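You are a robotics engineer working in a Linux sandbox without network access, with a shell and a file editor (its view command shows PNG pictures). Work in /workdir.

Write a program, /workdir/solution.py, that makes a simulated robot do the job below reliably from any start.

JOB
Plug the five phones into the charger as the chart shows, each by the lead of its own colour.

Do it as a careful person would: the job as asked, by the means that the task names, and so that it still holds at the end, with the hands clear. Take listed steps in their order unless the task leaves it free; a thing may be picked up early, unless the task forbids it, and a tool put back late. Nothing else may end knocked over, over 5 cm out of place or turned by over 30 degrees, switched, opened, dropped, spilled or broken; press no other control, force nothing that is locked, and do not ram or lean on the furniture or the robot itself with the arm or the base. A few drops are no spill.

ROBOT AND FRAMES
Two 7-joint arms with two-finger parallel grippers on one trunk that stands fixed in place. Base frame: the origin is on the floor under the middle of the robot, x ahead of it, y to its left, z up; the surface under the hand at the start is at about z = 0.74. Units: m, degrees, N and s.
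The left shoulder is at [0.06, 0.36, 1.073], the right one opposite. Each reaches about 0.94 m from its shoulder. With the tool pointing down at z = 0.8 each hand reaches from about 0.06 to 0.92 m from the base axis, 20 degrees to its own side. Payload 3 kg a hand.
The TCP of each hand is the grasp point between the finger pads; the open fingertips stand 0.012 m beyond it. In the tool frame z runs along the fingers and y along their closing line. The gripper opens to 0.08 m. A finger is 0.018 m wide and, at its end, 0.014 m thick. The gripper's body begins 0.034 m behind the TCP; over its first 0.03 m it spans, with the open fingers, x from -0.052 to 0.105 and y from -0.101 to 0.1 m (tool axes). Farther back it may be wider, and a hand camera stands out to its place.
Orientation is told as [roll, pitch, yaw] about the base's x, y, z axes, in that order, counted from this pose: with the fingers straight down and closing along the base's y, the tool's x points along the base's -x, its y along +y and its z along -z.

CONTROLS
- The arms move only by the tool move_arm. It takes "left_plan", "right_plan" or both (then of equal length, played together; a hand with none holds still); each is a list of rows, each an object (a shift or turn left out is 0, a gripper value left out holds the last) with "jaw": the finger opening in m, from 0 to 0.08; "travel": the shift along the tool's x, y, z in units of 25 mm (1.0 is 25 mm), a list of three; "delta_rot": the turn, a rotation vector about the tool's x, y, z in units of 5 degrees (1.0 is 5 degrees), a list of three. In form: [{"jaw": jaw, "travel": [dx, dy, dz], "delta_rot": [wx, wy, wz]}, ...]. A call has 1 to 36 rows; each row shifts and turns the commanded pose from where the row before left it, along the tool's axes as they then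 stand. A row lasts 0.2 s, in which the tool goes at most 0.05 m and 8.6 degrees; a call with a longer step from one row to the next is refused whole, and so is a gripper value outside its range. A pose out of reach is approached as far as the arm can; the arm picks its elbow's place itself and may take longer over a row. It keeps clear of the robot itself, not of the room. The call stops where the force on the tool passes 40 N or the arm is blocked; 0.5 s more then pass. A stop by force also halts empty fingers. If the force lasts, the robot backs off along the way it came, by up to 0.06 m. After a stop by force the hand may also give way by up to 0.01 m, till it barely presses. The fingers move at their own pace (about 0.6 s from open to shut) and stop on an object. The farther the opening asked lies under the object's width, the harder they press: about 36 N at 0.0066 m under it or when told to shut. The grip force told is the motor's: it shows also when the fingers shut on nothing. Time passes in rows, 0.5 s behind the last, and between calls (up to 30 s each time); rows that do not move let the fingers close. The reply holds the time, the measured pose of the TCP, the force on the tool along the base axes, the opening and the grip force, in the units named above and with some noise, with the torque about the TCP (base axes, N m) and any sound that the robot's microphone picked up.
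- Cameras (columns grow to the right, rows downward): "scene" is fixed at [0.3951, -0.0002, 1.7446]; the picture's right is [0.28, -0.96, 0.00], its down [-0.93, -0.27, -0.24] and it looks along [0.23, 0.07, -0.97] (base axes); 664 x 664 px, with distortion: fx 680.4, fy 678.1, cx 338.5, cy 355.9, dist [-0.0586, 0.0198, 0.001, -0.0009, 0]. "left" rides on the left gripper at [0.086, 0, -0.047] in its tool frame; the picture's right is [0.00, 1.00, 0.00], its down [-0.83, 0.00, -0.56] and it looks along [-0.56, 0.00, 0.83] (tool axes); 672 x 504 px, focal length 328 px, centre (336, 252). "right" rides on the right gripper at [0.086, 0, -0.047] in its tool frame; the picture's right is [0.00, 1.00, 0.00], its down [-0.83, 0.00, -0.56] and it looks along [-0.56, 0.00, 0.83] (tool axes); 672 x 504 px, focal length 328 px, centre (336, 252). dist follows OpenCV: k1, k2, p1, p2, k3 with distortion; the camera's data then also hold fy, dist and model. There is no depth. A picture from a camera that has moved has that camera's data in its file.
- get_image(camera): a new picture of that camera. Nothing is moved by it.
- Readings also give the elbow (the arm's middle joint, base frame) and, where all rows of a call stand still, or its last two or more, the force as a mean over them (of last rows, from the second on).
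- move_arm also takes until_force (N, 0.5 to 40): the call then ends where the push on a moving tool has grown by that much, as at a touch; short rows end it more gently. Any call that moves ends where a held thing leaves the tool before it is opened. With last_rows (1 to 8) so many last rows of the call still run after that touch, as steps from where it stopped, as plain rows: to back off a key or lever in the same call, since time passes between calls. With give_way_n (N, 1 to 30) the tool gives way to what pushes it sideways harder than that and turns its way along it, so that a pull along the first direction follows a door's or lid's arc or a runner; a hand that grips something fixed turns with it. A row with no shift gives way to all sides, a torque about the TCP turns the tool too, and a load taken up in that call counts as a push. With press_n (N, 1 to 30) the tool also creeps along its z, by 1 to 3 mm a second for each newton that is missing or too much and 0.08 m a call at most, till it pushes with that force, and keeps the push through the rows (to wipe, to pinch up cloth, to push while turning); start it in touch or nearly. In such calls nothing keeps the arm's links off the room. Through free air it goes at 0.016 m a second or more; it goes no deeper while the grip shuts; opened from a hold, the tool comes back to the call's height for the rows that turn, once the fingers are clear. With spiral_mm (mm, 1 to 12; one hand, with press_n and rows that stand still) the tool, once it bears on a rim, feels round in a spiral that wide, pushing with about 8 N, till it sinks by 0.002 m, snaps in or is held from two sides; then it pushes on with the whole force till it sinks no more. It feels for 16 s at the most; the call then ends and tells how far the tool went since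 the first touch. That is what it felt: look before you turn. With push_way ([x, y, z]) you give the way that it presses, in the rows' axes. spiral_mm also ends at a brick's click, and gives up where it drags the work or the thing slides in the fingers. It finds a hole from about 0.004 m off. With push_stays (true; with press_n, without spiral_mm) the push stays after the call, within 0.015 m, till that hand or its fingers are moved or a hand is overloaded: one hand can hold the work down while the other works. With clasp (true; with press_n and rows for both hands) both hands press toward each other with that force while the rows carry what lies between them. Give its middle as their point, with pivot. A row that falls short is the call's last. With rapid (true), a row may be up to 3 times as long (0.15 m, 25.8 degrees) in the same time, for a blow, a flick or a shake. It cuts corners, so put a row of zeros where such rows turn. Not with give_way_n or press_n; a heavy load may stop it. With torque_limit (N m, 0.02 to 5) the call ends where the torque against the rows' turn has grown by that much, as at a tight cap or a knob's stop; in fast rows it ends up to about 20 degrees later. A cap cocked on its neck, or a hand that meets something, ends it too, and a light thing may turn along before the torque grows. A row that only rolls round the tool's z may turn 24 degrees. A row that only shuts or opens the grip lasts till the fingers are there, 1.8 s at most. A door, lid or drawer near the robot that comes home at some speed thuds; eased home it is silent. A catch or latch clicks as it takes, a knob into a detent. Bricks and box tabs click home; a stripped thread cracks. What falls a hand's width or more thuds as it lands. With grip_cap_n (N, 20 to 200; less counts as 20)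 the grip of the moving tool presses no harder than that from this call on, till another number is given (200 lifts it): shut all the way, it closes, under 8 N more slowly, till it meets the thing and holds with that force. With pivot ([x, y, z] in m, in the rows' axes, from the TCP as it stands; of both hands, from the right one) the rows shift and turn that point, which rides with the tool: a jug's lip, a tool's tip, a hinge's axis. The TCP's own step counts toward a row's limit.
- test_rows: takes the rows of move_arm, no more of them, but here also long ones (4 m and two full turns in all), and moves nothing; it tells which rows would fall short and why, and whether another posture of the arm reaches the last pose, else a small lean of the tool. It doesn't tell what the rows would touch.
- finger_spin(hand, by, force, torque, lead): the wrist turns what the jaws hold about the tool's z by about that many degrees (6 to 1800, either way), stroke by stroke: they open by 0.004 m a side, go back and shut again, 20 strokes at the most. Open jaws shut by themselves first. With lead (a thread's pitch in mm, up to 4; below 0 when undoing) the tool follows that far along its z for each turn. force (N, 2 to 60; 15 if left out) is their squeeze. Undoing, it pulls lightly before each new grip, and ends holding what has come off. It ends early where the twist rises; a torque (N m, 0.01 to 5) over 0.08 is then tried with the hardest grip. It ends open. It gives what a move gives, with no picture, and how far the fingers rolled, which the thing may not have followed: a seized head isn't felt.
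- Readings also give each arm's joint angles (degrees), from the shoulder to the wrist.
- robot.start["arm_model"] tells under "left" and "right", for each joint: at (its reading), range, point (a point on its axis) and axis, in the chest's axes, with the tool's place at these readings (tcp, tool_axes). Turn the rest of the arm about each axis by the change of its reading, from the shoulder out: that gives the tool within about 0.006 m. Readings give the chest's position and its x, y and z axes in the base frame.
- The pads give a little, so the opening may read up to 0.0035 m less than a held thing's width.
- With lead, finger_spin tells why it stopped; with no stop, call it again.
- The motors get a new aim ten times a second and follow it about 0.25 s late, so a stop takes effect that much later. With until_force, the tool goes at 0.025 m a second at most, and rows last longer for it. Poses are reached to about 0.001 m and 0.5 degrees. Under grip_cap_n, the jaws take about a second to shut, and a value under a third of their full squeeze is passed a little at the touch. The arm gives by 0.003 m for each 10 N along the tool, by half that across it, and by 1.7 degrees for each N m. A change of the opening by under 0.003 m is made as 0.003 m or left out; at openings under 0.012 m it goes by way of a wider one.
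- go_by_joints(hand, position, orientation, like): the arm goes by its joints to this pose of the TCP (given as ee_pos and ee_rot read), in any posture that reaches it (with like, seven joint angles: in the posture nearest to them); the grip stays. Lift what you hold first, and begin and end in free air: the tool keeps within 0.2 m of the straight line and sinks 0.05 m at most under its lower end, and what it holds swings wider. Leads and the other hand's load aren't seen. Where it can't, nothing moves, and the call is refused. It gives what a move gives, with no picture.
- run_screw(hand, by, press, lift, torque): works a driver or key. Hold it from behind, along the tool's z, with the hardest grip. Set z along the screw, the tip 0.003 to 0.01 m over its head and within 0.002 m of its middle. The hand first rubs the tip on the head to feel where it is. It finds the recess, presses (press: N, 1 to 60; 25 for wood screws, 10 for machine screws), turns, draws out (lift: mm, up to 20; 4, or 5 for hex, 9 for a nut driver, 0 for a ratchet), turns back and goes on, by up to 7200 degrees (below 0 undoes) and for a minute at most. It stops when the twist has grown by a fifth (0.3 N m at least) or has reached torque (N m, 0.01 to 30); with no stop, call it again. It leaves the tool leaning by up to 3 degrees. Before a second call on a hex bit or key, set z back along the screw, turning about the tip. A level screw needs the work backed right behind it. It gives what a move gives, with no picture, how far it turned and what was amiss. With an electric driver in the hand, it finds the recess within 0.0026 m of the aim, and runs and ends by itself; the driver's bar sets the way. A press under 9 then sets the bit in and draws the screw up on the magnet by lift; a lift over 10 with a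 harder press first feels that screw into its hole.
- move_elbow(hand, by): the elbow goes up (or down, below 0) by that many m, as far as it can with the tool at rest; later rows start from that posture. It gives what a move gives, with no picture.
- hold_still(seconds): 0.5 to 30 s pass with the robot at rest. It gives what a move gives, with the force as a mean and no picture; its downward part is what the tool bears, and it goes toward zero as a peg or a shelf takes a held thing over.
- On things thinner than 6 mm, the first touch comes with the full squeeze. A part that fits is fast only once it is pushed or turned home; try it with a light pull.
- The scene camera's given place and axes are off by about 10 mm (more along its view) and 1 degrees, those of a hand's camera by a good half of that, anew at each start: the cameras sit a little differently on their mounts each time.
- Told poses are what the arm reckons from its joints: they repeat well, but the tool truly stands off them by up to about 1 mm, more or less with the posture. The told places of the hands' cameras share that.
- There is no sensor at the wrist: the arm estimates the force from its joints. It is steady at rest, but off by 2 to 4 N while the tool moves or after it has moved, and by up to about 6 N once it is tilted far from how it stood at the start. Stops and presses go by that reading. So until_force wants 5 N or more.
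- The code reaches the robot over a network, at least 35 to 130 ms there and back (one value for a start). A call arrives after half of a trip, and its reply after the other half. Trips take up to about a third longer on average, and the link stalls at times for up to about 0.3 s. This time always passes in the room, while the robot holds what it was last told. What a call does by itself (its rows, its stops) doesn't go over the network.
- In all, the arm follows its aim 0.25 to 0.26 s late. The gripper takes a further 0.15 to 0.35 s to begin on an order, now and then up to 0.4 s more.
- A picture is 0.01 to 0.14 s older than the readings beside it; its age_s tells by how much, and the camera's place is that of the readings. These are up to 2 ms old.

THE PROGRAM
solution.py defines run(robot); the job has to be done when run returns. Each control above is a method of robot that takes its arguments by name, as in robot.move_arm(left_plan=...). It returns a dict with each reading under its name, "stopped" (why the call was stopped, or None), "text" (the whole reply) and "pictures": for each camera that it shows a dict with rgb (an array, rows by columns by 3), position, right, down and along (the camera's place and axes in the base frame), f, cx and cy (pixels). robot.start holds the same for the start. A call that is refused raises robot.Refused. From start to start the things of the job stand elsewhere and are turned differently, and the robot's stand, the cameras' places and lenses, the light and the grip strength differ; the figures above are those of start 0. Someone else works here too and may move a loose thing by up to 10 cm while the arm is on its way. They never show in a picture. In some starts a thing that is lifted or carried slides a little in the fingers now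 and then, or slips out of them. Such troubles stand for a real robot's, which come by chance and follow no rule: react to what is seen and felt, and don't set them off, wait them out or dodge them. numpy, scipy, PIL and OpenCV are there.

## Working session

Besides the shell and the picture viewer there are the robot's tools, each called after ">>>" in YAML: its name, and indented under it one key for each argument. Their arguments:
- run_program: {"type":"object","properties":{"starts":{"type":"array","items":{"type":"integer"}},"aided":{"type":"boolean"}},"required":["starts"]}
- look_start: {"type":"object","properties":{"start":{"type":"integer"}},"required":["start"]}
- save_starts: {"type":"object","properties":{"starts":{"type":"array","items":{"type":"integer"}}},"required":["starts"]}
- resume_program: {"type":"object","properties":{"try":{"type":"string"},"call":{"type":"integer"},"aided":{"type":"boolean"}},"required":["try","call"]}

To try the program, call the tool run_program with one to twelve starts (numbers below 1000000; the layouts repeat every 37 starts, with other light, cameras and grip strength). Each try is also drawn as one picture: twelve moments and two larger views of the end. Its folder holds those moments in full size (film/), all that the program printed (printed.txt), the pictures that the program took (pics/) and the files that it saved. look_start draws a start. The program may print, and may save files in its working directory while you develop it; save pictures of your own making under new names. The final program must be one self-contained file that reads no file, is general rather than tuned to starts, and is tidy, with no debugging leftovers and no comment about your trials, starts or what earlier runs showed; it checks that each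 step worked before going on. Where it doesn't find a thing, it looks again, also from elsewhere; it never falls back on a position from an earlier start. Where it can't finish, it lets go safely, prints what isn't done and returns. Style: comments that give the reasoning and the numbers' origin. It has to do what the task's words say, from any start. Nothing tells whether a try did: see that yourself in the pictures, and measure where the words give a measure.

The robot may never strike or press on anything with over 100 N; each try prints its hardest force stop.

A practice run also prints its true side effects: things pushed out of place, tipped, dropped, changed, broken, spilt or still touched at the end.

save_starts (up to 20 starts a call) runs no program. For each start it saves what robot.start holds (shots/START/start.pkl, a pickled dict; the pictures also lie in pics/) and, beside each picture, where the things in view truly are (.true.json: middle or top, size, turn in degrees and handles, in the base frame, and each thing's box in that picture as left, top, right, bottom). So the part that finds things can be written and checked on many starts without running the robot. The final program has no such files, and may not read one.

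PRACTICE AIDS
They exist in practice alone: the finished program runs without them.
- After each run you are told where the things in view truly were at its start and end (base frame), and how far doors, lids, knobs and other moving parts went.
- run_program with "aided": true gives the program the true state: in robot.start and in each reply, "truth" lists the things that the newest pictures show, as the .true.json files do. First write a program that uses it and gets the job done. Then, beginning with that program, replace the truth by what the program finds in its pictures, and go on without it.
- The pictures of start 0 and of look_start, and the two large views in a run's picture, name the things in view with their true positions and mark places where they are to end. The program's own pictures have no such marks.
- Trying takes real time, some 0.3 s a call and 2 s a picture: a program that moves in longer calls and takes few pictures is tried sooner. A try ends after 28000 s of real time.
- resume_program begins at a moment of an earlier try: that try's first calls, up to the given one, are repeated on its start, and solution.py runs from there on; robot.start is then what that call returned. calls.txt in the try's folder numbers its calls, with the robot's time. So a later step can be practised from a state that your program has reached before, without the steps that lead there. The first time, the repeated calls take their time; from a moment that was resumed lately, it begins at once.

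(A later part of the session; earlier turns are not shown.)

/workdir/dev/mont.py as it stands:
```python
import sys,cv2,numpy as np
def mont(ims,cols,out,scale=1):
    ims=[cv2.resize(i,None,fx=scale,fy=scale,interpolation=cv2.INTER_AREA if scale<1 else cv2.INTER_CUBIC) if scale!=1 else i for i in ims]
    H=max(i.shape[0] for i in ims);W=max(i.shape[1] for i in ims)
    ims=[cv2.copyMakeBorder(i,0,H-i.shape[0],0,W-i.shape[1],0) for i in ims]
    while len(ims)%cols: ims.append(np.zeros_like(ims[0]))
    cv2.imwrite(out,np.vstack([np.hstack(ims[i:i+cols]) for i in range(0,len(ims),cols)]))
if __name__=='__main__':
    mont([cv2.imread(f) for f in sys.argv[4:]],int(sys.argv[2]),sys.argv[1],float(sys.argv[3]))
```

```bash
cd /workdir; cat dev/src/e_chart.py dev/src/f_table.py
```

```text
# ---------------------------------------------------------------- colours and the chart

# Hue, and the least saturation that counts: about half that of the lead, and for yellow
# more than beige furniture has. Both hold once the table's grey is made neutral.
HUES = {"red": (1, 0.34), "yellow": (47, 0.48), "green": (128, 0.22), "blue": (221, 0.32)}


def balanced(view, neutral):
    """The picture, scaled so that the median colour at the points neutral is (1, 1, 1)."""
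    rgb = blur(view.rgb.astype(np.float32), 0.6) + 1
    shown = neutral[view.sees(neutral)]
    samples = lookup(rgb, view.project(shown)) if len(shown) else rgb.reshape(-1, 3)
    return rgb / np.median(samples, axis=0)


def tints(rgb):
    """How surely (0 to 1) each pixel is red, yellow, green or blue, along the last axis."""
    hue, saturation, _ = cv2.split(cv2.cvtColor(rgb, cv2.COLOR_RGB2HSV))
    return np.dstack([np.clip((saturation - least) / 0.12 + 0.5, 0, 1) * (abs(wrap(hue - own)) < 26)
                      for own, least in HUES.values()])


def name_colours(shares):
    """Give five things the five colours, from each one's share of the four tints.

    White is the one with no tint. None if any of them is in doubt."""
    shares = np.column_stack([shares, 0.25 - np.max(shares, axis=1)])
    things, colours = linear_sum_assignment(-shares)
    if shares[things, colours].min() < 0.12:
        return None
    return [COLOURS[c] for c in colours]


def table_before(y):
    return grid(np.arange(-0.25, -0.01, 0.005), y + np.arange(-0.25, 0.25, 0.005), [0.0]).reshape(-1, 3)


def read_phones(views):
    """The colours of the phones from left to right, from the rims beside their screens."""
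    shares = []
    for socket in SOCKETS[5:]:
        # The rim is the outer 4 mm of a phone 66 mm wide.
        rim = grid(np.arange(10, 70, 3.0), [-32, -31, -30, 30, 31, 32], [0.0]).reshape(-1, 3) * MM
        rim += [0, socket[1], PHONE_TOP]
        view = min(views, key=lambda v: abs(v.position[1] - socket[1]) + ~v.sees(rim).all())
        tint = tints(balanced(view, table_before(view.position[1])))
        shares.append(lookup(tint, view.project(rim)).mean(axis=0))
    return name_colours(np.array(shares))


def read_chart(view):
    """The colour that the chart gives to each of the charger's ports, or None.

    The number printed over each port is cut out of the picture and looked for on the
    chart; the lead drawn to the left of where it is found tells the colour."""
    rgb = balanced(view, table_before(0.0))
    grey = rgb.mean(axis=2)
    # The chart leans back by 37 degrees behind the rack. Up to 0.1 m off this plane, it
    # only looks larger or smaller, and the sizes tried below cover that.
    board = Frame([0.25, 0, 0.107], pitch=-53)
    cells = board.world(grid(np.arange(0.2, -0.25, -MM), np.arange(0.4, -0.4, -MM), [0.0])[:, :, 0])
    # The charger is blacked out, lest a number find itself.
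    charger = view.project(grid([0, 0.09], [-CHARGER_HALF, CHARGER_HALF], [0, CHARGER_TOP]))
    rest = cv2.fillConvexPoly(grey.copy(), cv2.convexHull(np.int32(charger).reshape(-1, 2)), 0)
    chart = lookup(rest, view.project(cells))
    places, sizes = [], []
    for socket in SOCKETS[:5]:
        best = (0.0, None, None)
        # The chart's digits are 1.4 times as large as the charger's, which are 19 mm high.
        for tall, wide in itertools.product(1.4 * 1.09 ** np.arange(-4, 4), (0.87, 1.0, 1.15)):
            xs = np.arange(30, 8, -1 / tall) * MM
            ys = np.arange(11, -11, -1 / (tall * wide)) * MM + socket[1]
            digit = lookup(grey, view.project(grid(xs, ys, [CHARGER_TOP])[:, :, 0]))
            score = cv2.matchTemplate(chart, digit, cv2.TM_CCOEFF_NORMED)
            # A blank patch correlates with anything, so it has to have contrast as well.
            score *= cv2.matchTemplate(chart, digit, cv2.TM_CCOEFF) > 0.2 * digit.size * digit.var()
            _, top, _, corner = cv2.minMaxLoc(score)
            if top > best[0]:
                best = (top, np.add(corner, np.array(digit.shape[::-1]) // 2), tall * wide / 1.4)
        if best[0] < 0.7:
            return None
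        places.append(best[1])
        sizes.append(best[2])
    places, size = np.array(places), np.median(sizes)
    # The five digits stand in one column, 35 mm under each other.
    if np.ptp(places[:, 0]) > 35 or np.diff(np.sort(places[:, 1])).min() < 18:
        return None
    tint = lookup(tints(rgb), view.project(cells))
    # The drawn plug is 25 by 12 mm and begins 33 mm left of the digit.
    plug = grid(np.arange(-56, -36), np.arange(-7, 14)).reshape(-1, 2) * size
    return name_colours(np.array([lookup(tint, place + plug).mean(axis=0) for place in places]))

# ---------------------------------------------------------------- the leads on the table

# A plug's body (length, width, height) and the length of its metal tongue.
Shape = namedtuple("Shape", "length width height tongue")
SHAPES = {"large": Shape(24 * MM, 17 * MM, 9 * MM, 9 * MM),
          "small": Shape(21 * MM, 13 * MM, 8 * MM, 7 * MM)}
CORD = 4 * MM
LEAD = 0.48     # from the middle of one plug to that of the other
STEP = 6 * MM   # between the points at which a cord is followed
ROOM = 7 * MM   # how much wider than a thing the fingers are opened to take it
# frame: on the table under the middle of the body, x along the tongue.
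Plug = namedtuple("Plug", "colour kind frame score")


def patch(xs, ys, step=1.5):
    """Points that fill a rectangle on the table, given by its limits in mm."""
    lines = [np.linspace(a, b, max(2, round((b - a) / step) + 1)) for a, b in (xs, ys)]
    return grid(*lines, [0.0]).reshape(-1, 3) * MM


def both_sides(points):
    return np.vstack([points, points * [1, -1, 1]])


def sleeve(plug):
    """The frame where the cord leaves the stiff sleeve behind the plug's body."""
    return Frame(plug.frame.world([-SHAPES[plug.kind].length / 2 - 8 * MM, 0, 0]), plug.frame.yaw)


class TableMap:
    """The table before the rack as seen from above, put together from some views.

    bodies and cords tell for each cell and colour how surely a plug's body, or any part
    of that lead, lies there; seen tells where the views show the table at all."""

    def __init__(self, views, seated, low, high, cell):
        self.low, self.cell = np.array(low, float), cell
        self.ground = grid(np.arange(low[0], high[0], cell), np.arange(low[1], high[1], cell),
                           [0.0])[:, :, 0]
        shape = self.ground.shape[:2]
        bodies, cords = (np.zeros(shape + (5,), np.float32) for _ in range(2))
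        steepest = np.zeros(shape)
        for view in views:
            steep = unit(view.position - self.ground)[..., 2] * self.shown(view, seated)
            better = steep > steepest
            if better.any():
                bodies[better], cords[better] = (layer[better] for layer in self.layers(view, steep > 0))
                steepest[better] = steep[better]
        self.seen = (steepest > 0).astype(np.float32)
        self.bodies, self.cords = ({colour: layers[..., i].copy() for i, colour in enumerate(COLOURS)}
                                   for layers in (bodies, cords))
        self.followed = {}
        self.others = {colour: np.delete(cords, i, axis=2).max(axis=2) for i, colour in enumerate(COLOURS)}

    def shown(self, view, seated):
        """The cells that neither the fingers, the rack nor a seated plug hide."""
        points = self.ground + 4 * MM * UP
        x, y, _ = np.moveaxis(self.ground, -1, 0)
        hidden = behind_fingers(view, points) | ((x > -MM) & (y > RACK_RIGHT) & (y < RACK_LEFT))
        for z in PORT_Z + np.array([-4, 4]) * MM:
            x, y, _ = np.moveaxis(view.on_level(view.project(points), z), -1, 0)
            for socket in seated:
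                hidden |= (x > -0.028) & (abs(y - SOCKETS[socket, 1]) < 0.011)
        return view.sees(points) & ~hidden

    def layers(self, view, shown):
        rgb = balanced(view, self.ground[shown][::7])
        tint = tints(rgb)
        foot, cord, top = (view.project(self.ground + z * MM * UP) for z in (2.0, 3.5, 7.5))
        # A body fills its footprint from foot to top; asking for both takes away the
        # sides that a slanting view shows.
        bodies = np.minimum(lookup(tint, foot), lookup(tint, top))
        return (np.dstack([bodies, self.whiteness(lookup(rgb, top), shown)]),
                np.dstack([lookup(tint, cord), self.whiteness(lookup(rgb, cord), shown)]))

    def whiteness(self, rgb, shown):
        """The top of a white lead is a quarter brighter than the bare table round it."""
        pale = rgb.min(axis=2)
        grey = shown & (pale > 0.82 * rgb.max(axis=2))
        bare = grey & (pale > 0.3)
        sigma = 9 * MM / self.cell
        for tolerance in (0.25, 0.1, 0.06):
            weight = bare.astype(np.float32)
            ratio = pale * (blur(weight, sigma) + 0.02) / (blur(weight * pale, sigma) + 0.02)
            bare = grey & (abs(ratio - 1) < tolerance)
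        return np.clip((ratio - 1.05) / 0.09, 0, 1) * grey

    def at(self, layer, points):
        return lookup(layer, (points[..., 1::-1] - self.low[::-1]) / self.cell)

    def best_fit(self, colour, kind, layers, places, yaws):
        """The plug that fits best among these places and headings; one in full view scores 0.9."""
        body, cord, may_be_body, may_be_cord = layers
        length, width = (size / 2 / MM for size in SHAPES[kind][:2])
        along, across = (1 - length, length - 1), (1.5 - width, width - 1.5)
        parts = [(0.3, may_be_body, patch(along, across, 4)),
                 (0.35, may_be_body, both_sides(patch(along, (width - 2, width - 0.6), 2.5))),
                 (-0.35, body, both_sides(patch(along, (width + 0.6, width + 2), 2.5))),
                 (0.15, may_be_body, patch((length - 2, length - 0.6), across, 2)),
                 (-0.2, body, patch((length + 0.6, length + 2), across, 2)),
                 # The cord leaves at the back, between two shoulders, and not in front.
                 (-0.15, body, both_sides(patch((-length - 3, -length - 1), (4, width), 2))),
                 (0.2, may_be_cord, patch((-length - 22, -length - 4), (-0.5, 0.5), 3)),
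                 (-0.2, cord, patch((length + 10, length + 20), (-0.5, 0.5), 3))]
        turns = Rotation.from_euler("z", yaws, degrees=True).as_matrix().transpose(0, 2, 1)
        scores = sum(weight * self.at(layer, places[:, None, None] + points @ turns).mean(axis=2)
                     for weight, layer, points in parts)
        # The best fits lie on a small plateau; its middle is the plug's place.
        i, j = np.unravel_index(scores.argmax(), scores.shape)
        rows, cols = np.nonzero(scores > scores[i, j] - 0.01)
        near = abs(wrap(yaws[cols] - yaws[j])) < 15
        yaw = yaws[j] + wrap(yaws[cols[near]] - yaws[j]).mean()
        return Plug(colour, kind, Frame(places[rows[near]].mean(axis=0), wrap(yaw)), scores[i, j])

    def plugs(self, colour, kinds):
        """What looks like a plug of this colour and one of these kinds, the likeliest first."""
        body, cord = self.bodies[colour], self.cords[colour]
        # Under another lead, or out of view, there may be a plug or not.
        unknown = 0.55 * np.maximum(self.others[colour], 1 - self.seen)
        layers = body, cord, np.maximum(body, unknown), np.maximum(cord, unknown)
        # A cord is too thin to fill more than 0.4 of this blur.
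        bulk = blur(body, 4 * MM / self.cell)
        found = []
        for _ in range(6):
            peak = np.unravel_index(bulk.argmax(), bulk.shape)
            if bulk[peak] < 0.45:
                break
            centre = self.ground[peak]
            bulk[np.linalg.norm(self.ground - centre, axis=2) < 12 * MM] = 0
            fits = []
            for kind in kinds:
                fit = self.best_fit(colour, kind, layers, centre + patch((-7.5, 7.5), (-7.5, 7.5)),
                                    np.arange(-180.0, 180, 10))
                places = fit.frame.world(patch((-2, 2), (-1.5, 1.5), 0.5))
                fits.append(self.best_fit(colour, kind, layers, places,
                                          fit.frame.yaw + np.arange(-9.0, 9.1, 1.5)))
            found.append(max(fits, key=lambda plug: plug.score))
        kept = []
        for plug in sorted(found, key=lambda plug: -plug.score):
            if all(np.linalg.norm(plug.frame.origin - other.frame.origin) > 12 * MM for other in kept):
                kept.append(plug)
        return kept

    def trace(self, colour, starts):
        """Frames on the cord of this colour, STEP apart, from one of the frames in starts
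        backward as far as it is seen. Many ways are tried side by side, so that the cord
        is found again behind a crossing."""
        seen = np.clip(2 * blur(self.cords[colour], 1.5 * MM / self.cell), 0, 1.5)
        gain = np.maximum(seen - 0.7, 0.5 * np.maximum(self.others[colour], 1 - self.seen) - 0.7)
        turns = np.arange(-36.0, 36.1, 6)
        paths = np.array([[[*start.origin[:2], start.yaw]] for start in starts])
        scores, best = np.zeros(len(paths)), (0.0, paths[0])
        for _ in range(round(LEAD / STEP)):
            yaws = paths[:, -1, 2:] + turns
            ways = np.stack([np.cos(np.radians(yaws)), np.sin(np.radians(yaws))], axis=-1)
            places = paths[:, -1:, :2] - STEP * ways
            # A stretch that was passed before does not count again.
            fresh = np.all(np.linalg.norm(places[:, :, None] - paths[:, None, :-2, :2], axis=-1) > 5 * MM, axis=-1)
            new = (scores[:, None] + np.where(fresh, self.at(gain, places), -0.7) - (turns / 36) ** 2).ravel()
            ends = np.dstack([places, yaws]).reshape(-1, 3)
            # Of the ways that end alike, within 2 mm and 12 degrees, the best one goes on.
            order = np.argsort(-new)
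            keep = order[np.sort(np.unique(ends[order] // [2 * MM, 2 * MM, 12], axis=0, return_index=True)[1])[:80]]
            paths, scores = np.hstack([paths[keep // len(turns)], ends[keep, None]]), new[keep]
            best = max(best, (scores[0], paths[0]), key=lambda entry: entry[0])
            if scores[0] < best[0] - 5:
                break
        path = best[1]
        yaws = (path[1:, 2] + np.r_[path[2:, 2], path[-1, 2]][:len(path) - 1]) / 2
        return [Frame([x, y, 0], wrap(yaw)) for (x, y, _), yaw in zip(path[1:], yaws)]

    def follow_cord(self, plug):
        """The frames on a plug's cord; they point to the plug."""
        if plug not in self.followed:
            self.followed[plug] = self.trace(plug.colour, [sleeve(plug)])
        return self.followed[plug]

    def far_end(self, colour, kind, starts):
        """A stand-in for a plug that cannot be made out: the end of its cord, followed from
        the lead's other end. None if much of the cord is not seen either."""
        frames = self.trace(colour, starts)
        if len(frames) * STEP > LEAD - 0.14:
            return Plug(colour, kind, Frame(frames[-1].origin, wrap(frames[-1].yaw + 180)), 0.0)
        return None

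    def in_the_way(self, plug, length):
        """Where anything lies but this plug and that length of its cord."""
        mine = np.zeros(self.seen.shape, np.uint8)
        cord = [frame.origin for frame in self.follow_cord(plug)[:round(length / STEP)]]
        # A slanting view smears a plug to 28 mm across, and its cord to 12.
        for line, width in ((plug.frame.world([[-0.01, 0, 0], [0.01, 0, 0]]), 28 * MM),
                            (np.array([plug.frame.origin] + cord), 12 * MM)):
            cells = np.int32((line[:, 1::-1] - self.low[::-1]) / self.cell)
            cv2.polylines(mine, [cells], False, 1, round(width / self.cell))
        return np.maximum(self.others[plug.colour], self.cords[plug.colour] * (1 - mine))

    def area(self, layer, frame, along, across):
        """The area (mm2) that the layer covers of a rectangle in this frame, given by
        its limits along and its half width, in mm."""
        covered = self.at(layer, frame.world(patch(along, (-across, across)))) > 0.5
        return covered.mean() * (along[1] - along[0]) * 2 * across


def is_plugged(views, socket, colour, kind):
    """Whether the views show a plug of this colour in the socket; None if none shows the place."""
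    shape = SHAPES[kind]
    # From where the cameras look, the back of a plug is seen against wood or the dark charger.
    back = patch((3 - shape.length / MM, 9 - shape.length / MM), (-3.5, 3.5))
    back += SOCKETS[socket] + shape.height / 2 * UP
    views = [view for view in views if view.sees(back).all() and not behind_fingers(view, back).any()]
    if not views:
        return None
    view = min(views, key=lambda v: abs(v.position[1] - SOCKETS[socket, 1]))
    rgb = lookup(balanced(view, table_before(view.position[1])), view.project(back))
    if colour == "white":
        return bool(np.mean(rgb.min(axis=1) > np.maximum(0.55, 0.8 * rgb.max(axis=1))) > 0.5)
    return bool(tints(rgb[None])[..., COLOURS.index(colour)].mean() > 0.5)
```

```bash
cd /workdir; cat dev/src/g_arm.py dev/src/h_setup.py; cat dev/z_dev.py dev/mk.sh dev/xh.py dev/x22.py dev/xf.py dev/t15.py
```

```text
# ---------------------------------------------------------------- the arms

OPEN = 0.08
WRIST_LENGTH = 0.207   # from the TCP back to the wrist's last bend
WRIST_REACH = 0.797    # farthest that point gets from the shoulder with the elbow still bent


class Arm:
    """One arm. Its poses are given in self.frame: at first the base frame, later the
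    rack's frame as this arm and its camera reckon it."""

    def __init__(self, robot, hand):
        self.robot, self.hand, self.side = robot, hand, SIDE[hand]
        self.reply = start = robot.start
        self.shoulder = start["chest position"] + np.dot(start["arm_model"][hand]["point"][0],
                                                         start["chest axes"])
        self.last_joint = start["arm_model"][hand]["range"][-1]
        self.frame = Frame([0, 0, 0])
        self.mount = np.zeros(6)
        self.pad_edges = None
        self.parked = False

    @property
    def tcp(self):
        return self.frame.local(self.reply[self.hand + "_ee_pos"])

    @property
    def axes(self):
        return self.frame.axes.T @ tool_axes(*self.reply[self.hand + "_ee_rot"])

    @property
    def gap(self):
        return self.reply[self.hand + "_finger_gap"]

    def heard(self, sound):
        return any("heard" in line and sound in line for line in self.reply["text"].splitlines())

    def spare_reach(self, tcp, axes):
        """How much farther than this pose the arm could stretch."""
        wrist = self.frame.world(tcp - WRIST_LENGTH * axes[:, 2])
        return WRIST_REACH - np.linalg.norm(wrist - self.shoulder)

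    def can_turn(self, place, yaw):
        """Whether the last joint, which makes up for the arm's own bearing, allows this yaw."""
        joint = bearing(self.frame.world(place) - self.shoulder) - self.frame.yaw - yaw
        return self.last_joint[0] + 15 < joint < self.last_joint[1] - 15

    def play(self, rows, **options):
        """Play rows; returns why the arm stopped early, or None."""
        self.parked = False
        for first in range(0, len(rows), 36):
            plan = {self.hand + "_plan": rows[first:first + 36]}
            self.reply = self.robot.move_arm(**plan, **options)
            if self.reply["stopped"]:
                break
        return self.reply["stopped"]

    def move(self, *poses, step=0.04, jaw=None, rest=1, **options):
        """Go through the poses (tcp, axes) in straight lines, starting from the measured one."""
        tcp, axes = self.tcp, self.axes
        rows = []
        for goal, goal_axes in poses:
            turn = Rotation.from_matrix(axes.T @ goal_axes).as_rotvec(degrees=True)
            count = int(max(np.linalg.norm(goal - tcp) / step, np.linalg.norm(turn) / 7.5)) + 1
            for i in range(count):
                now = axes @ Rotation.from_rotvec(turn * i / count, degrees=True).as_matrix()
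                rows.append({"travel": ((goal - tcp) @ now / count / 0.025).tolist(),
                             "delta_rot": (turn / count / 5).tolist()})
            tcp, axes = goal, goal_axes
        if jaw is not None:
            rows[0]["jaw"] = float(jaw)
        return self.play(rows + [{}] * rest, **options)

    def shift(self, by, **options):
        return self.move((self.tcp + by, self.axes), **options)

    def place(self, tcp, axes, **options):
        """Move to a pose, and correct what the arm falls short of it by over 0.5 mm."""
        for _ in range(3):
            stopped = self.move((tcp, axes), **options)
            if stopped or np.linalg.norm(self.tcp - tcp) < 0.5 * MM:
                break
        return stopped

    def grip(self, opening):
        self.play([{"jaw": float(opening)}, {}, {}])

    def picture(self):
        picture = self.robot.get_image(camera=self.hand)["pictures"][self.hand]
        turned = {key: picture[key] @ self.frame.axes for key in ("right", "down", "along")}
        return dict(picture, position=self.frame.local(picture["position"]), **turned,
                    tcp=self.tcp, tool_axes=self.axes, gap=self.gap)

    def look_from(self, tcp, axes, jaw=None):
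        """Take a picture from this pose, drawn toward the shoulder as far as the reach asks."""
        tcp = np.array(tcp, float)
        while self.spare_reach(tcp, axes) < 0.01:
            tcp += 0.005 * unit((self.frame.local(self.shoulder) - tcp) * [1, 1, 0])
        self.move((tcp, axes), jaw=jaw, rest=2)
        return View(self.picture(), self.mount)

    def park(self):
        """Out of the other arm's way: high, and before its own shoulder."""
        if not self.parked:
            place = self.frame.local([0.45, 0.42 * self.side, TABLE_Z + 0.26])
            above = np.r_[self.tcp[:2], max(self.tcp[2], place[2] - 0.12)]
            self.move((above, self.axes), (place, self.frame.axes.T @ tool_axes()), rest=0)
            self.parked = True

# ---------------------------------------------------------------- getting to know the place

class Unfinished(Exception):
    """The job cannot be carried on; the message says why."""


def calibrate_on_pads(arm):
    """A first mount for the camera, from the pads seen shut and open against the table."""
    for x, y in ((0.46, 0.20), (0.49, 0.10), (0.46, 0.30), (0.52, 0.25)):
        arm.move((np.array([x, y * arm.side, TABLE_Z + 0.16]), tool_axes(pitch=22)), jaw=0.0, rest=3)
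        shut = arm.picture()
        arm.grip(OPEN)
        found = find_pads([shut, arm.picture()])
        if found:
            arm.mount, arm.pad_edges = found
            return
    raise Unfinished(f"the {arm.hand} camera does not show the finger pads")


def locate_rack(arms):
    """Calibrate both cameras roughly and find the rack, from other poses if need be."""
    for x, y, z in ((0.58, 0.10, 0.25), (0.52, 0.16, 0.31), (0.64, 0.16, 0.31)):
        views = []
        for arm in arms:
            if arm.pad_edges is None:
                calibrate_on_pads(arm)
            views.append(arm.look_from([x, y * arm.side, TABLE_Z + z], tool_axes(pitch=-10)))
            arm.park()
        rack = find_rack(views)
        if rack:
            return rack
    raise Unfinished("the charger and the phones were not found")


def calibrate_on_rack(arm, rack):
    """Fit mount and rack to near views of the sockets, so that what this arm's camera
    and joints get wrong cancels out when it aims at one."""
    # Places of the TCP in the rack's frame (y toward the arm's own side), and its pitch.
    first = [(-0.10, 0.10, 0.134, -10), (-0.05, 0.23, 0.084, -10), (-0.05, 0.13, 0.084, -10),
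             (-0.05, 0.02, 0.084, -10), (-0.10, 0.04, 0.084, -20)]
    more = [(-0.07, 0.06, 0.094, -15), (-0.04, 0.09, 0.104, 0), (-0.07, 0.18, 0.094, -15)]
    pictures = []
    for places in (first, more):
        for x, y, z, pitch in places:
            view = arm.look_from(rack.world([x, y * arm.side, z]), tool_axes(0, pitch, rack.yaw))
            pictures.append(view.picture)
        mount, fitted, agreeing = fit_rack(pictures, arm.pad_edges, arm.mount, rack)
        # Ten unknowns; twelve sightings give twenty-four numbers for them.
        if agreeing >= 12:
            arm.mount, arm.frame = mount, fitted
            return
    raise Unfinished(f"the {arm.hand} camera does not show the sockets")


def learn_sockets(arms):
    """The socket that each plug (colour, kind) belongs in."""
    for x, y, z, pitch in ((-0.02, 0.05, 0.30, -15), (-0.06, 0.10, 0.34, -22), (-0.04, 0.0, 0.25, -25)):
        views = []
        for arm in arms:
            views.append(arm.look_from([x, y * arm.side + 0.02, z], tool_axes(pitch=pitch)))
            arm.park()
        phones = read_phones(views)
        charts = [chart for chart in map(read_chart, views) if chart]
        if phones and charts and charts[0] == charts[-1]:
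            return {(colour, "large" if socket < PORTS else "small"): socket
                    for socket, colour in enumerate(charts[0] + phones)}
    raise Unfinished("the chart or the phones' colours could not be read")

import pickle
LOG=[]; SNAPS=[]
def log(*a):
    LOG.append(' '.join(str(np.round(x,3 if np.ndim(x) and np.abs(x).max()<0.6 else 4 if abs(np.max(x))<0.1 else 2)) if isinstance(x,(float,np.ndarray,np.floating)) else str(x)[:90] for x in a))
    open('log.txt','a').write(LOG[-1]+'\n')
def snap(job,views):
    M=job.table; pal=np.array([[0,0,255],[0,220,255],[0,200,0],[255,80,0],[255,255,255]])
    im=np.clip(sum((M.cords[c]+M.bodies[c])[...,None]*pal[i]*0.5 for i,c in enumerate(COLOURS))+M.seen[...,None]*40,0,255).astype(np.uint8)[::-1,::-1].copy()
    px=lambda p:(int(im.shape[1]-(p[1]-M.low[1])/MM),int(im.shape[0]-(p[0]-M.low[0])/MM))
    for (c,k),p in job.plugs.items():
        cv2.line(im,px(p.frame.origin),px(p.frame.world([0.025,0,0])),(255,0,255),1); cv2.putText(im,k[0].upper()+str(int(p.score*100)),px(p.frame.origin+[0,-0.012,0]),0,0.4,(255,0,255),1)
    cv2.putText(im,str(len(SNAPS)),(5,25),0,0.8,(255,255,255),2)
    cv2.imwrite('map%02d.png'%len(SNAPS),im); log('== survey',len(SNAPS),sorted(job.seated),'t',int(job.arms[0].reply['clock']))
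    SNAPS.append(0)
    pickle.dump(dict(last=[(v.picture) for v in views],mounts={a.hand:a.mount for a in job.arms},frames={a.hand:(a.frame.origin,a.frame.yaw) for a in job.arms},sockets=job.sockets),open('state.pkl','wb'))
def finish(job):
    import resource
    if job: print('MB',resource.getrusage(0).ru_maxrss//1024,'moves',sum(job.tries.values()),{k:v for k,v in job.tries.items() if v!=1})
#!/bin/bash
cd /workdir; cat dev/src/*.py $@ > solution.py; python3 -m py_compile solution.py && wc -l solution.py

def restore(robot, folder, seated):
    st=pickle.load(open('/workdir/runs/%s/state.pkl'%folder,'rb'))
    arms=[Arm(robot,h) for h in SIDE] if 'arm_model' in robot.start else None
    if arms is None:
        s0=pickle.load(open('/workdir/shots/0/start.pkl','rb'))
        for k in ('arm_model','chest position','chest axes'): robot.start.setdefault(k,s0[k])
        arms=[Arm(robot,h) for h in SIDE]
    r=robot.hold_still(seconds=0.5)
    for a in arms:
        a.mount=st['mounts'][a.hand]; a.frame=Frame(*st['frames'][a.hand]); a.reply=r
    job=Job(arms,st['sockets']); job.seated=set(seated)
    return job
def shot(arm,name):
    v=View(arm.picture(),arm.mount); cv2.imwrite(name+'.png',v.rgb[...,::-1]); pickle.dump((v.picture,arm.mount),open(name+'.pkl','wb')); return v
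def tru(arm,name):
    r=arm.robot.get_image(camera='scene')
    r2=arm.robot.get_image(camera=arm.hand)
    for t in r2.get('truth',[])+r.get('truth',[]):
        if t['name']==name: return {k:v for k,v in t.items() if k not in('name','box','size')}
def force(arm):
    arm.reply=arm.robot.hold_still(seconds=0.6); return np.array(arm.reply[arm.hand+'_wrist_force'])
def pick(job,key,height=None):
    job.survey(*SURVEYS[0]); plug=job.plugs[key]; socket=job.sockets[key]
    g=job.grasps(plug,job.table,job.arms).on_body(socket); arm=g.arm
    plug,table=job.look_closely(arm,plug,g.frame)
    g=job.grasps(plug,table,[arm]).on_body(socket)
    if height: g=g._replace(height=height)
    print('take',job.take(g),g.pitch,g.height,arm.gap)
    held=(plug.frame.origin + SHAPES[plug.kind].height / 2 * UP - arm.tcp) @ arm.axes * [1, 0, 1]
    job.lift(plug,g)
    return arm,plug,g,held
def rel(arm,home): return np.round((arm.tcp-home)/MM,1).tolist()
def shove(arm,home,extra=14):
    x=arm.tcp[0]
    st=arm.move((np.r_[home[0]+extra*MM,arm.tcp[1:]],arm.axes),step=0.002,until_force=28,rest=0)
    print(' shove',rel(arm,home),np.round(arm.reply[arm.hand+'_wrist_force']),arm.heard('snap'),arm.heard('pop'),(st or '')[:60]); return arm.heard('snap')
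def F(arm): return np.round(arm.reply[arm.hand+'_wrist_force']).astype(int).tolist()
import glob
def run(robot):
    t=robot.start['clock']; pos=np.array(robot.start['left_ee_pos'])
    hits=[d for d in sorted(glob.glob('/workdir/runs/*')) if d.split('/')[-1] in FOLDERS and any(abs(float(l.split()[1])-t)<0.15 for l in open(d+'/calls.txt'))]
    hits.sort(key=lambda d:abs(float(open(d+'/calls.txt').readlines()[-1].split()[1])-t))
    d=hits[0]; print(d,t)
    L=[l for l in open(d+'/log.txt') if l.startswith('== survey') and int(l.split()[-1])<t+8]
    job=restore(robot,d.split('/')[-1],eval(''.join(L[-1].split()[3:-2])))
    try: job.work(); print('done')
    except Unfinished as e: print(e)
    for a in job.arms: a.park()
    finish(job)
FOLDERS=['023_start17','023_start20','023_start23','022_start17','020_start22','020_start18']
from t14 import *
def draw(job,name,extra=()):
    M=job.table; pal=np.array([[0,0,255],[0,220,255],[0,200,0],[255,80,0],[255,255,255]])
    im=np.clip(sum((M.cords[c]+M.bodies[c])[...,None]*pal[i]*0.4 for i,c in enumerate(COLOURS))+M.seen[...,None]*40,0,255).astype(np.uint8)[::-1,::-1].copy()
    px=lambda p:(int(im.shape[1]-(p[1]-M.low[1])/MM),int(im.shape[0]-(p[0]-M.low[0])/MM))
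    for key,p in job.plugs.items():
        for f in M.follow_cord(p): cv2.circle(im,px(f.origin),1,(255,0,255),-1)
        G=job.grasps(p,M,job.arms)
        for g,col in ((G.on_cord(),(255,255,0)),(G.on_body(),(0,128,255))):
            if g:
                for s in(-1,1): cv2.polylines(im,[np.int32([px(q) for q in g.frame.world([[x,s*y,0] for x,y in((-.009,g.opening/2),(.009,g.opening/2),(.009,g.opening/2+.014),(-.009,g.opening/2+.014))])])],True,col,1)
    cv2.putText(im,name[4:],(130,290),0,0.6,(255,255,255),1)
    return im[:300,100:760]
if __name__=='__main__':
    ims=[]
    for a in sys.argv[1:]:
        d,k=a.split(':'); ims.append(draw(fake(d,int(k)),a))
    mont(ims,2,'/workdir/v/a.png',1.1)
```

```bash
cd /workdir; ls runs/033_start44 | head -50; python3 dev/lg.py runs/033_start44 | head -150
```

```text
calls.txt
film
film.png
log.txt
map00.png
map01.png
map02.png
map03.png
map04.png
map05.png
map06.png
map07.png
map08.png
map09.png
map10.png
map11.png
map12.png
map13.png
map14.png
map15.png
map16.png
map17.png
map18.png
map19.png
map20.png
map21.png
map22.png
map23.png
map24.png
map25.png
map26.png
map27.png
map28.png
map29.png
map30.png
map31.png
map32.png
map33.png
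map34.png
map35.png
map36.png
map37.png
map38.png
map39.png
map40.png
pics
printed.txt
solution.py
state.pkl
033_start44: #0 rS -54,331,-22 L D p-10 OK7 | #1 yS -117,198,-15 L D p-10 OK7 | #2 wS -64,-219,30 R D p-10 OK6 | #3 yL -134,136,-18 R WAIT MOVE p-10 ->-168,180,-10 | #4 gS -107,53,31 R D p-10 OK7 | #5 wL -95,-163,27 R WAIT MOVE p-10 ->-128,-190,23 | #6 bS -59,-115,13 R D p-10 OK7 | #7 gL -60,-12,17 R WAIT MOVE p-10 c0.2 ->-95,22,25 | #8 wL -124,-184,25 R D p-10 OK9 | #9 bL -101,-5,-13 R cord MOVEcord@-207,-13 p0 c1.1 gap2.4 ->-238,-81,35 | #10 yL -154,152,-45 R D p-10 high OK9 | #11 rL -77,270,-12 R D p-10 OK9 | #12 bL -136,-38,0 R cord MOVEcord@-217,-58 p0 c0.9 gap2.1 ->-276,-47,39 | #13 gL -156,-23,20 R cord MOVEcord@-246,-26 p0 c1.0 gap2.7 ->-228,47,-53 | #14 bL -157,-3,-41 R cord MOVEcord@-226,15 p0 c0.9 gap2.1 ->-229,-45,37 | #15 gL -147,-8,27 R cord MOVEcord@-231,-14 p0 c1.0 gap1.8 | #16 bL -156,-29,-12 R cord MOVEcord@-230,-39 p0 c0.9 gap2.7 ->-219,-98,50 | #17 gL -148,-40,43 R cord MOVEcord@-229,-52 p0 c1.0 gap2.1 ->-196,-1,-73 | #18 gL -108,-31,7 R cord MOVEcord@-195,-23 p0 c1.0 gap2.7 ->-177,50,-53 | #19 bL -106,10,-32 R cord MOVEcord@-184,19 p0 c0.9 gap2.1 ->-191,-55,34 | #20 bL -113,-23,3 R cord MOVEcord@-187,-45 p0 c0.8 gap2.7 ->-225,-70,42 | #21 gL -145,-29,29 R cord MOVEcord@-230,-30 p0 c1.0 gap2.1 ->-197,21,-72 | #22 gL -112,-17,0 R cord MOVEcord@-199,8 p0 c1.0 gap2.4 ->-193,82,-65 | #23 bL -123,31,-32 R cord MOVEcord@-194,46 p0 c0.9 gap2.7 ->-201,-28,34 | #24 bL -130,-2,-21 R cord MOVEcord@-216,0 p0 c0.9 gap2.1 ->-228,-74,30 | #25 gL -142,-21,32 R cord MOVEcord@-221,-38 p0 c1.1 gap2.1 ->-198,18,-62 | #26 gL -114,-10,0 R cord MOVEcord@-205,18 p0 c1.0 gap2.1 ->-198,92,-65 | #27 bL -128,32,-35 R cord MOVEcord@-202,47 p0 c0.9 gap2.1 ->-207,-28,36 | #28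 bL -132,3,-18 R cord MOVEcord@-224,-3 p0 c1.0 gap2.4 ->-229,-78,36 | #29 gL -146,-13,41 R cord MOVEcord@-235,-5 p0 c1.1 gap2.1 ->-207,49,-67 | #30 bL -129,-22,-32 R cord MOVEcord@-216,-21 p0 c1.0 gap2.7 ->-212,-96,42 | #31 gL -131,-29,42 R cord MOVEcord@-213,-44 p0 c1.0 gap2.4 ->-186,10,-66 | #32 gL -98,-18,4 R cord MOVEcord@-187,-4 p0 c0.9 gap2.7 ->-186,71,-61 | #33 bL -114,23,-30 R cord MOVEcord@-191,37 p0 c0.9 gap2.1 ->-205,-37,29 | #34 gL -120,10,11 R cord MOVEcord@-212,21 p0 c1.0 gap2.1 ->-213,96,-59 | #35 bL -136,37,-30 R cord MOVEcord@-212,51 p0 c0.9 gap2.1 ->-220,-24,34 | #36 bL -141,4,0 R cord MOVEcord@-224,-23 p0 c0.9 gap2.4 ->-223,-53,42 | #37 gL -146,8,37 R cord MOVEcord@-230,4 p0 c1.0 gap2.1 ->-197,54,-73 | #38 | #39 | #40
```

```bash
cd /workdir; python3 dev/mont.py v/a.png 3 0.6 runs/033_start44/map0[789].png runs/033_start44/map1[2345].png runs/033_start44/map2[05].png; ls runs/033_start44/pics | tail -12; cat dev/t14.py
```

```text
788_right.json
788_right.png
790_left.json
790_left.png
792_left.json
792_left.png
794_right.json
794_right.png
796_left.json
796_left.png
798_right.json
798_right.png
from lib import *
import lib; lib.log=lib.snap=lambda *a:None
import time
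class Rb: start=pickle.load(open('/workdir/shots/0/start.pkl','rb'))
def fake(d,k):
    d='/workdir/runs/'+d; views=survey_views(d,k); st=pickle.load(open(d+'/state.pkl','rb'))
    arms=[Arm(Rb,h) for h in SIDE]
    for a,v in zip(arms,views): a.frame=Frame(*st['frames'][a.hand]); a.look_from=lambda *x,v=v:v
    job=Job(arms,st['sockets']); job.seated=set(eval(''.join([l for l in open(d+'/log.txt') if l.startswith('== survey')][k].split()[3:-2])))
    job.survey(*SURVEYS[0]); return job
if __name__=='__main__':
  for a in sys.argv[1:]:
    d,k=a.split(':'); t=time.time(); job=fake(d,int(k)); t1=time.time(); m=job.choose(); t2=time.time()
    if m is None: print(a,None); continue
    plug,g,due,ex=m
    s=job.sockets[plug.colour,plug.kind]
    goal=free_spot(job.arms,job.table,plug,g,s,job.mates[s],job.seated,ex)
    print(a,plug.colour,plug.kind,plug.frame.origin[:2],due,g.arm.hand,g.frame.origin[:2],round(g.frame.yaw),g.pitch,g.height,g.width,round(g.cost,2),goal and (goal.origin[:2],goal.yaw),'%.1f %.1f %.1f'%(t1-t,t2-t1,time.time()-t2))
```

View /workdir/v/a.png

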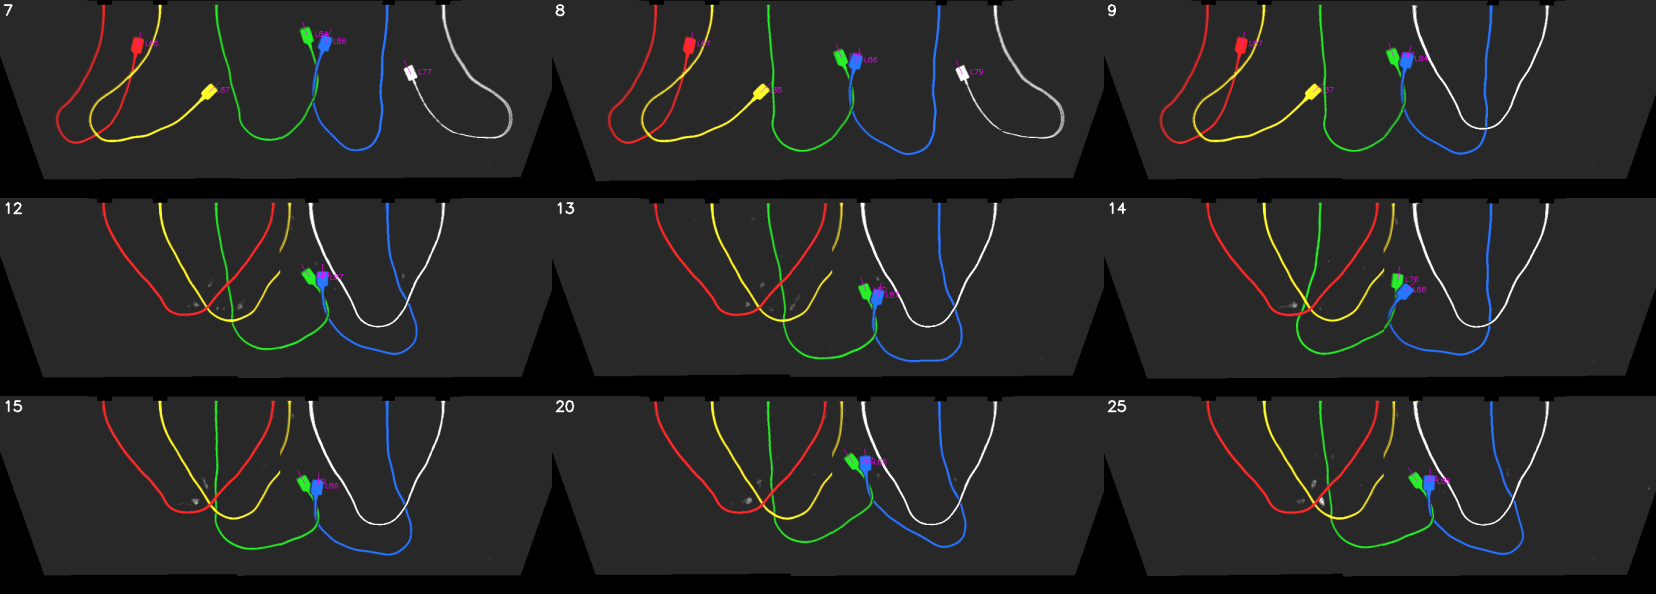

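```bash
cd /workdir; grep -n "get_image" runs/033_start44/calls.txt | sed -n 35,75p; grep -n "== survey" runs/033_start44/log.txt | head -20
```

```text
150:150 266.9 s get_image
153:153 274.1 s get_image
165:165 296.9 s get_image
167:167 300.2 s get_image
170:170 307.2 s get_image
186:186 335.2 s get_image
188:188 338.5 s get_image
191:191 345.9 s get_image
203:203 368.5 s get_image
205:205 371.8 s get_image
208:208 378.5 s get_image
225:225 408.4 s get_image
227:227 411.7 s get_image
230:230 418.3 s get_image
242:242 439.0 s get_image
244:244 442.3 s get_image
247:247 449.3 s get_image
264:264 479.5 s get_image
266:266 482.8 s get_image
269:269 490.2 s get_image
286:286 520.9 s get_image
288:288 524.2 s get_image
291:291 530.5 s get_image
303:303 550.6 s get_image
305:305 553.9 s get_image
308:308 560.5 s get_image
320:320 581.6 s get_image
322:322 584.9 s get_image
325:325 591.2 s get_image
337:337 611.6 s get_image
339:339 614.9 s get_image
342:342 621.3 s get_image
352:352 638.5 s get_image
354:354 641.8 s get_image
357:357 648.3 s get_image
369:369 669.3 s get_image
371:371 672.6 s get_image
374:374 679.3 s get_image
386:386 700.8 s get_image
388:388 704.1 s get_image
391:391 710.9 s get_image
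1:== survey 0 [] t 73
8:== survey 1 [5] t 111
15:== survey 2 [5, 6] t 148
22:== survey 3 [5, 6, 9] t 190
29:== survey 4 [5, 6, 9] t 225
36:== survey 5 [5, 6, 7, 9] t 266
43:== survey 6 [5, 6, 7, 9] t 300
50:== survey 7 [5, 6, 7, 8, 9] t 338
57:== survey 8 [5, 6, 7, 8, 9] t 371
64:== survey 9 [3, 5, 6, 7, 8, 9] t 411
71:== survey 10 [3, 5, 6, 7, 8, 9] t 442
78:== survey 11 [2, 3, 5, 6, 7, 8, 9] t 482
85:== survey 12 [0, 2, 3, 5, 6, 7, 8, 9] t 524
92:== survey 13 [0, 2, 3, 5, 6, 7, 8, 9] t 553
99:== survey 14 [0, 2, 3, 5, 6, 7, 8, 9] t 584
106:== survey 15 [0, 2, 3, 5, 6, 7, 8, 9] t 614
112:== survey 16 [0, 2, 3, 5, 6, 7, 8, 9] t 641
119:== survey 17 [0, 2, 3, 5, 6, 7, 8, 9] t 672
126:== survey 18 [0, 2, 3, 5, 6, 7, 8, 9] t 704
133:== survey 19 [0, 2, 3, 5, 6, 7, 8, 9] t 735
```

```bash
cd /workdir; python3 - <<'E'
import cv2,glob,numpy as np
ims=[]
for n in (191,230,291,325):
    f=glob.glob('runs/033_start44/pics/%03d_*.png'%n)[0]
    im=cv2.imread(f); h,w=im.shape[:2]
    ims.append(cv2.resize(im[130:430,186:486],None,fx=2.5,fy=2.5,interpolation=cv2.INTER_CUBIC))
cv2.imwrite('v/a.png',np.vstack([np.hstack(ims[:2]),np.hstack(ims[2:])]))
E
```

```text
Traceback (most recent call last):
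  File "<stdin>", line 4, in <module>
IndexError: list index out of range
```

View /workdir/v/a.png

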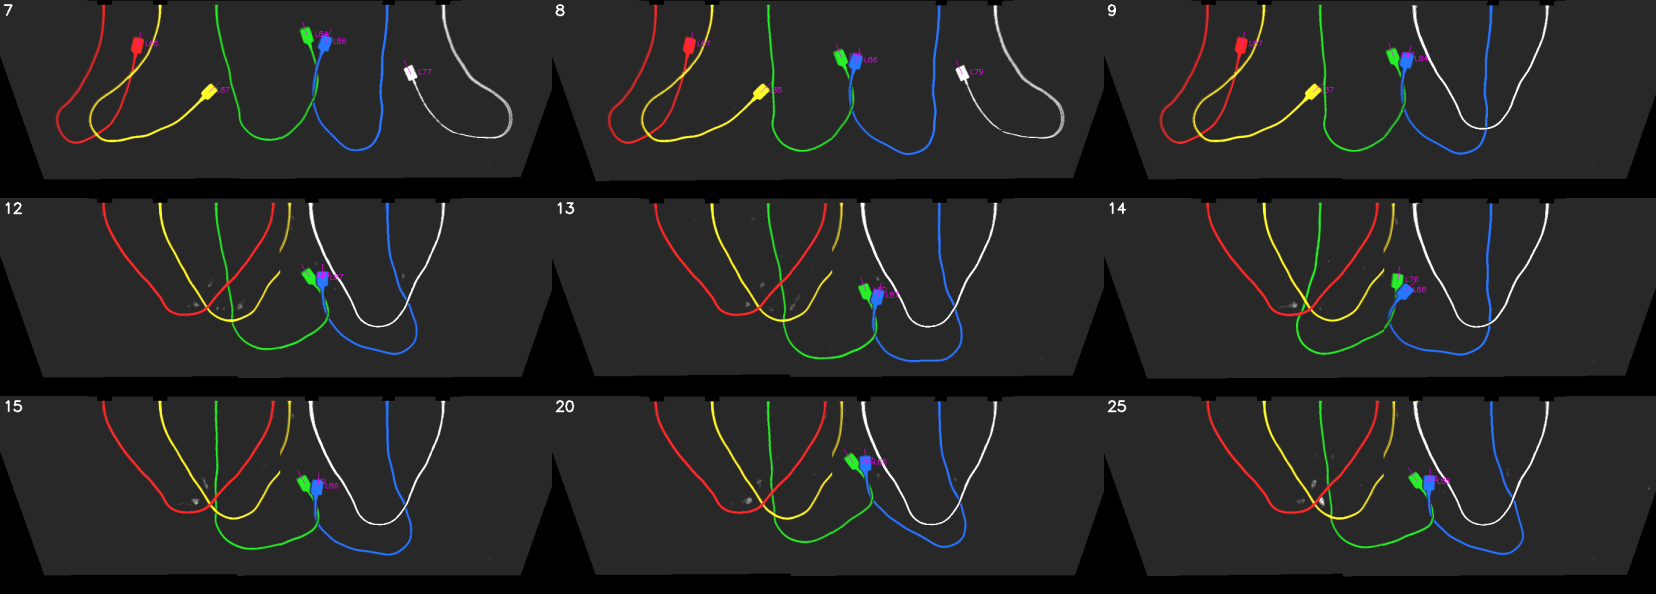

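```bash
cd /workdir; ls runs/033_start44/pics/*.png | sed -n 38,62p | xargs -n1 basename | tr '\n' ' '; python3 - <<'E'
import cv2,glob,numpy as np,re
fs=sorted(glob.glob('runs/033_start44/pics/*.png'))
calls=[int(l.split()[0]) for l in open('runs/033_start44/calls.txt') if 'get_image' in l]
print(len(fs),len(calls))
fs=fs[len(fs)-len(calls):]
ims=[]
for n in (191,230,291,325):
    f=fs[calls.index(n)];print(f)
    im=cv2.imread(f); h,w=im.shape[:2]
    ims.append(cv2.resize(im[100:400,186:486],None,fx=2.5,fy=2.5,interpolation=cv2.INTER_CUBIC))
cv2.imwrite('v/a.png',np.vstack([np.hstack(ims[:2]),np.hstack(ims[2:])]))
E
```

```text
182_left.png 186_right.png 199_right.png 201_left.png 205_right.png 222_right.png 224_left.png 228_right.png 241_right.png 243_left.png 247_right.png 265_right.png 267_left.png 270_right.png 283_right.png 285_left.png 289_right.png 307_right.png 309_left.png 312_right.png 330_right.png 332_left.png 336_right.png 348_right.png 350_left.png 141 138
runs/033_start44/pics/228_right.png
runs/033_start44/pics/270_right.png
runs/033_start44/pics/336_right.png
runs/033_start44/pics/372_right.png
```

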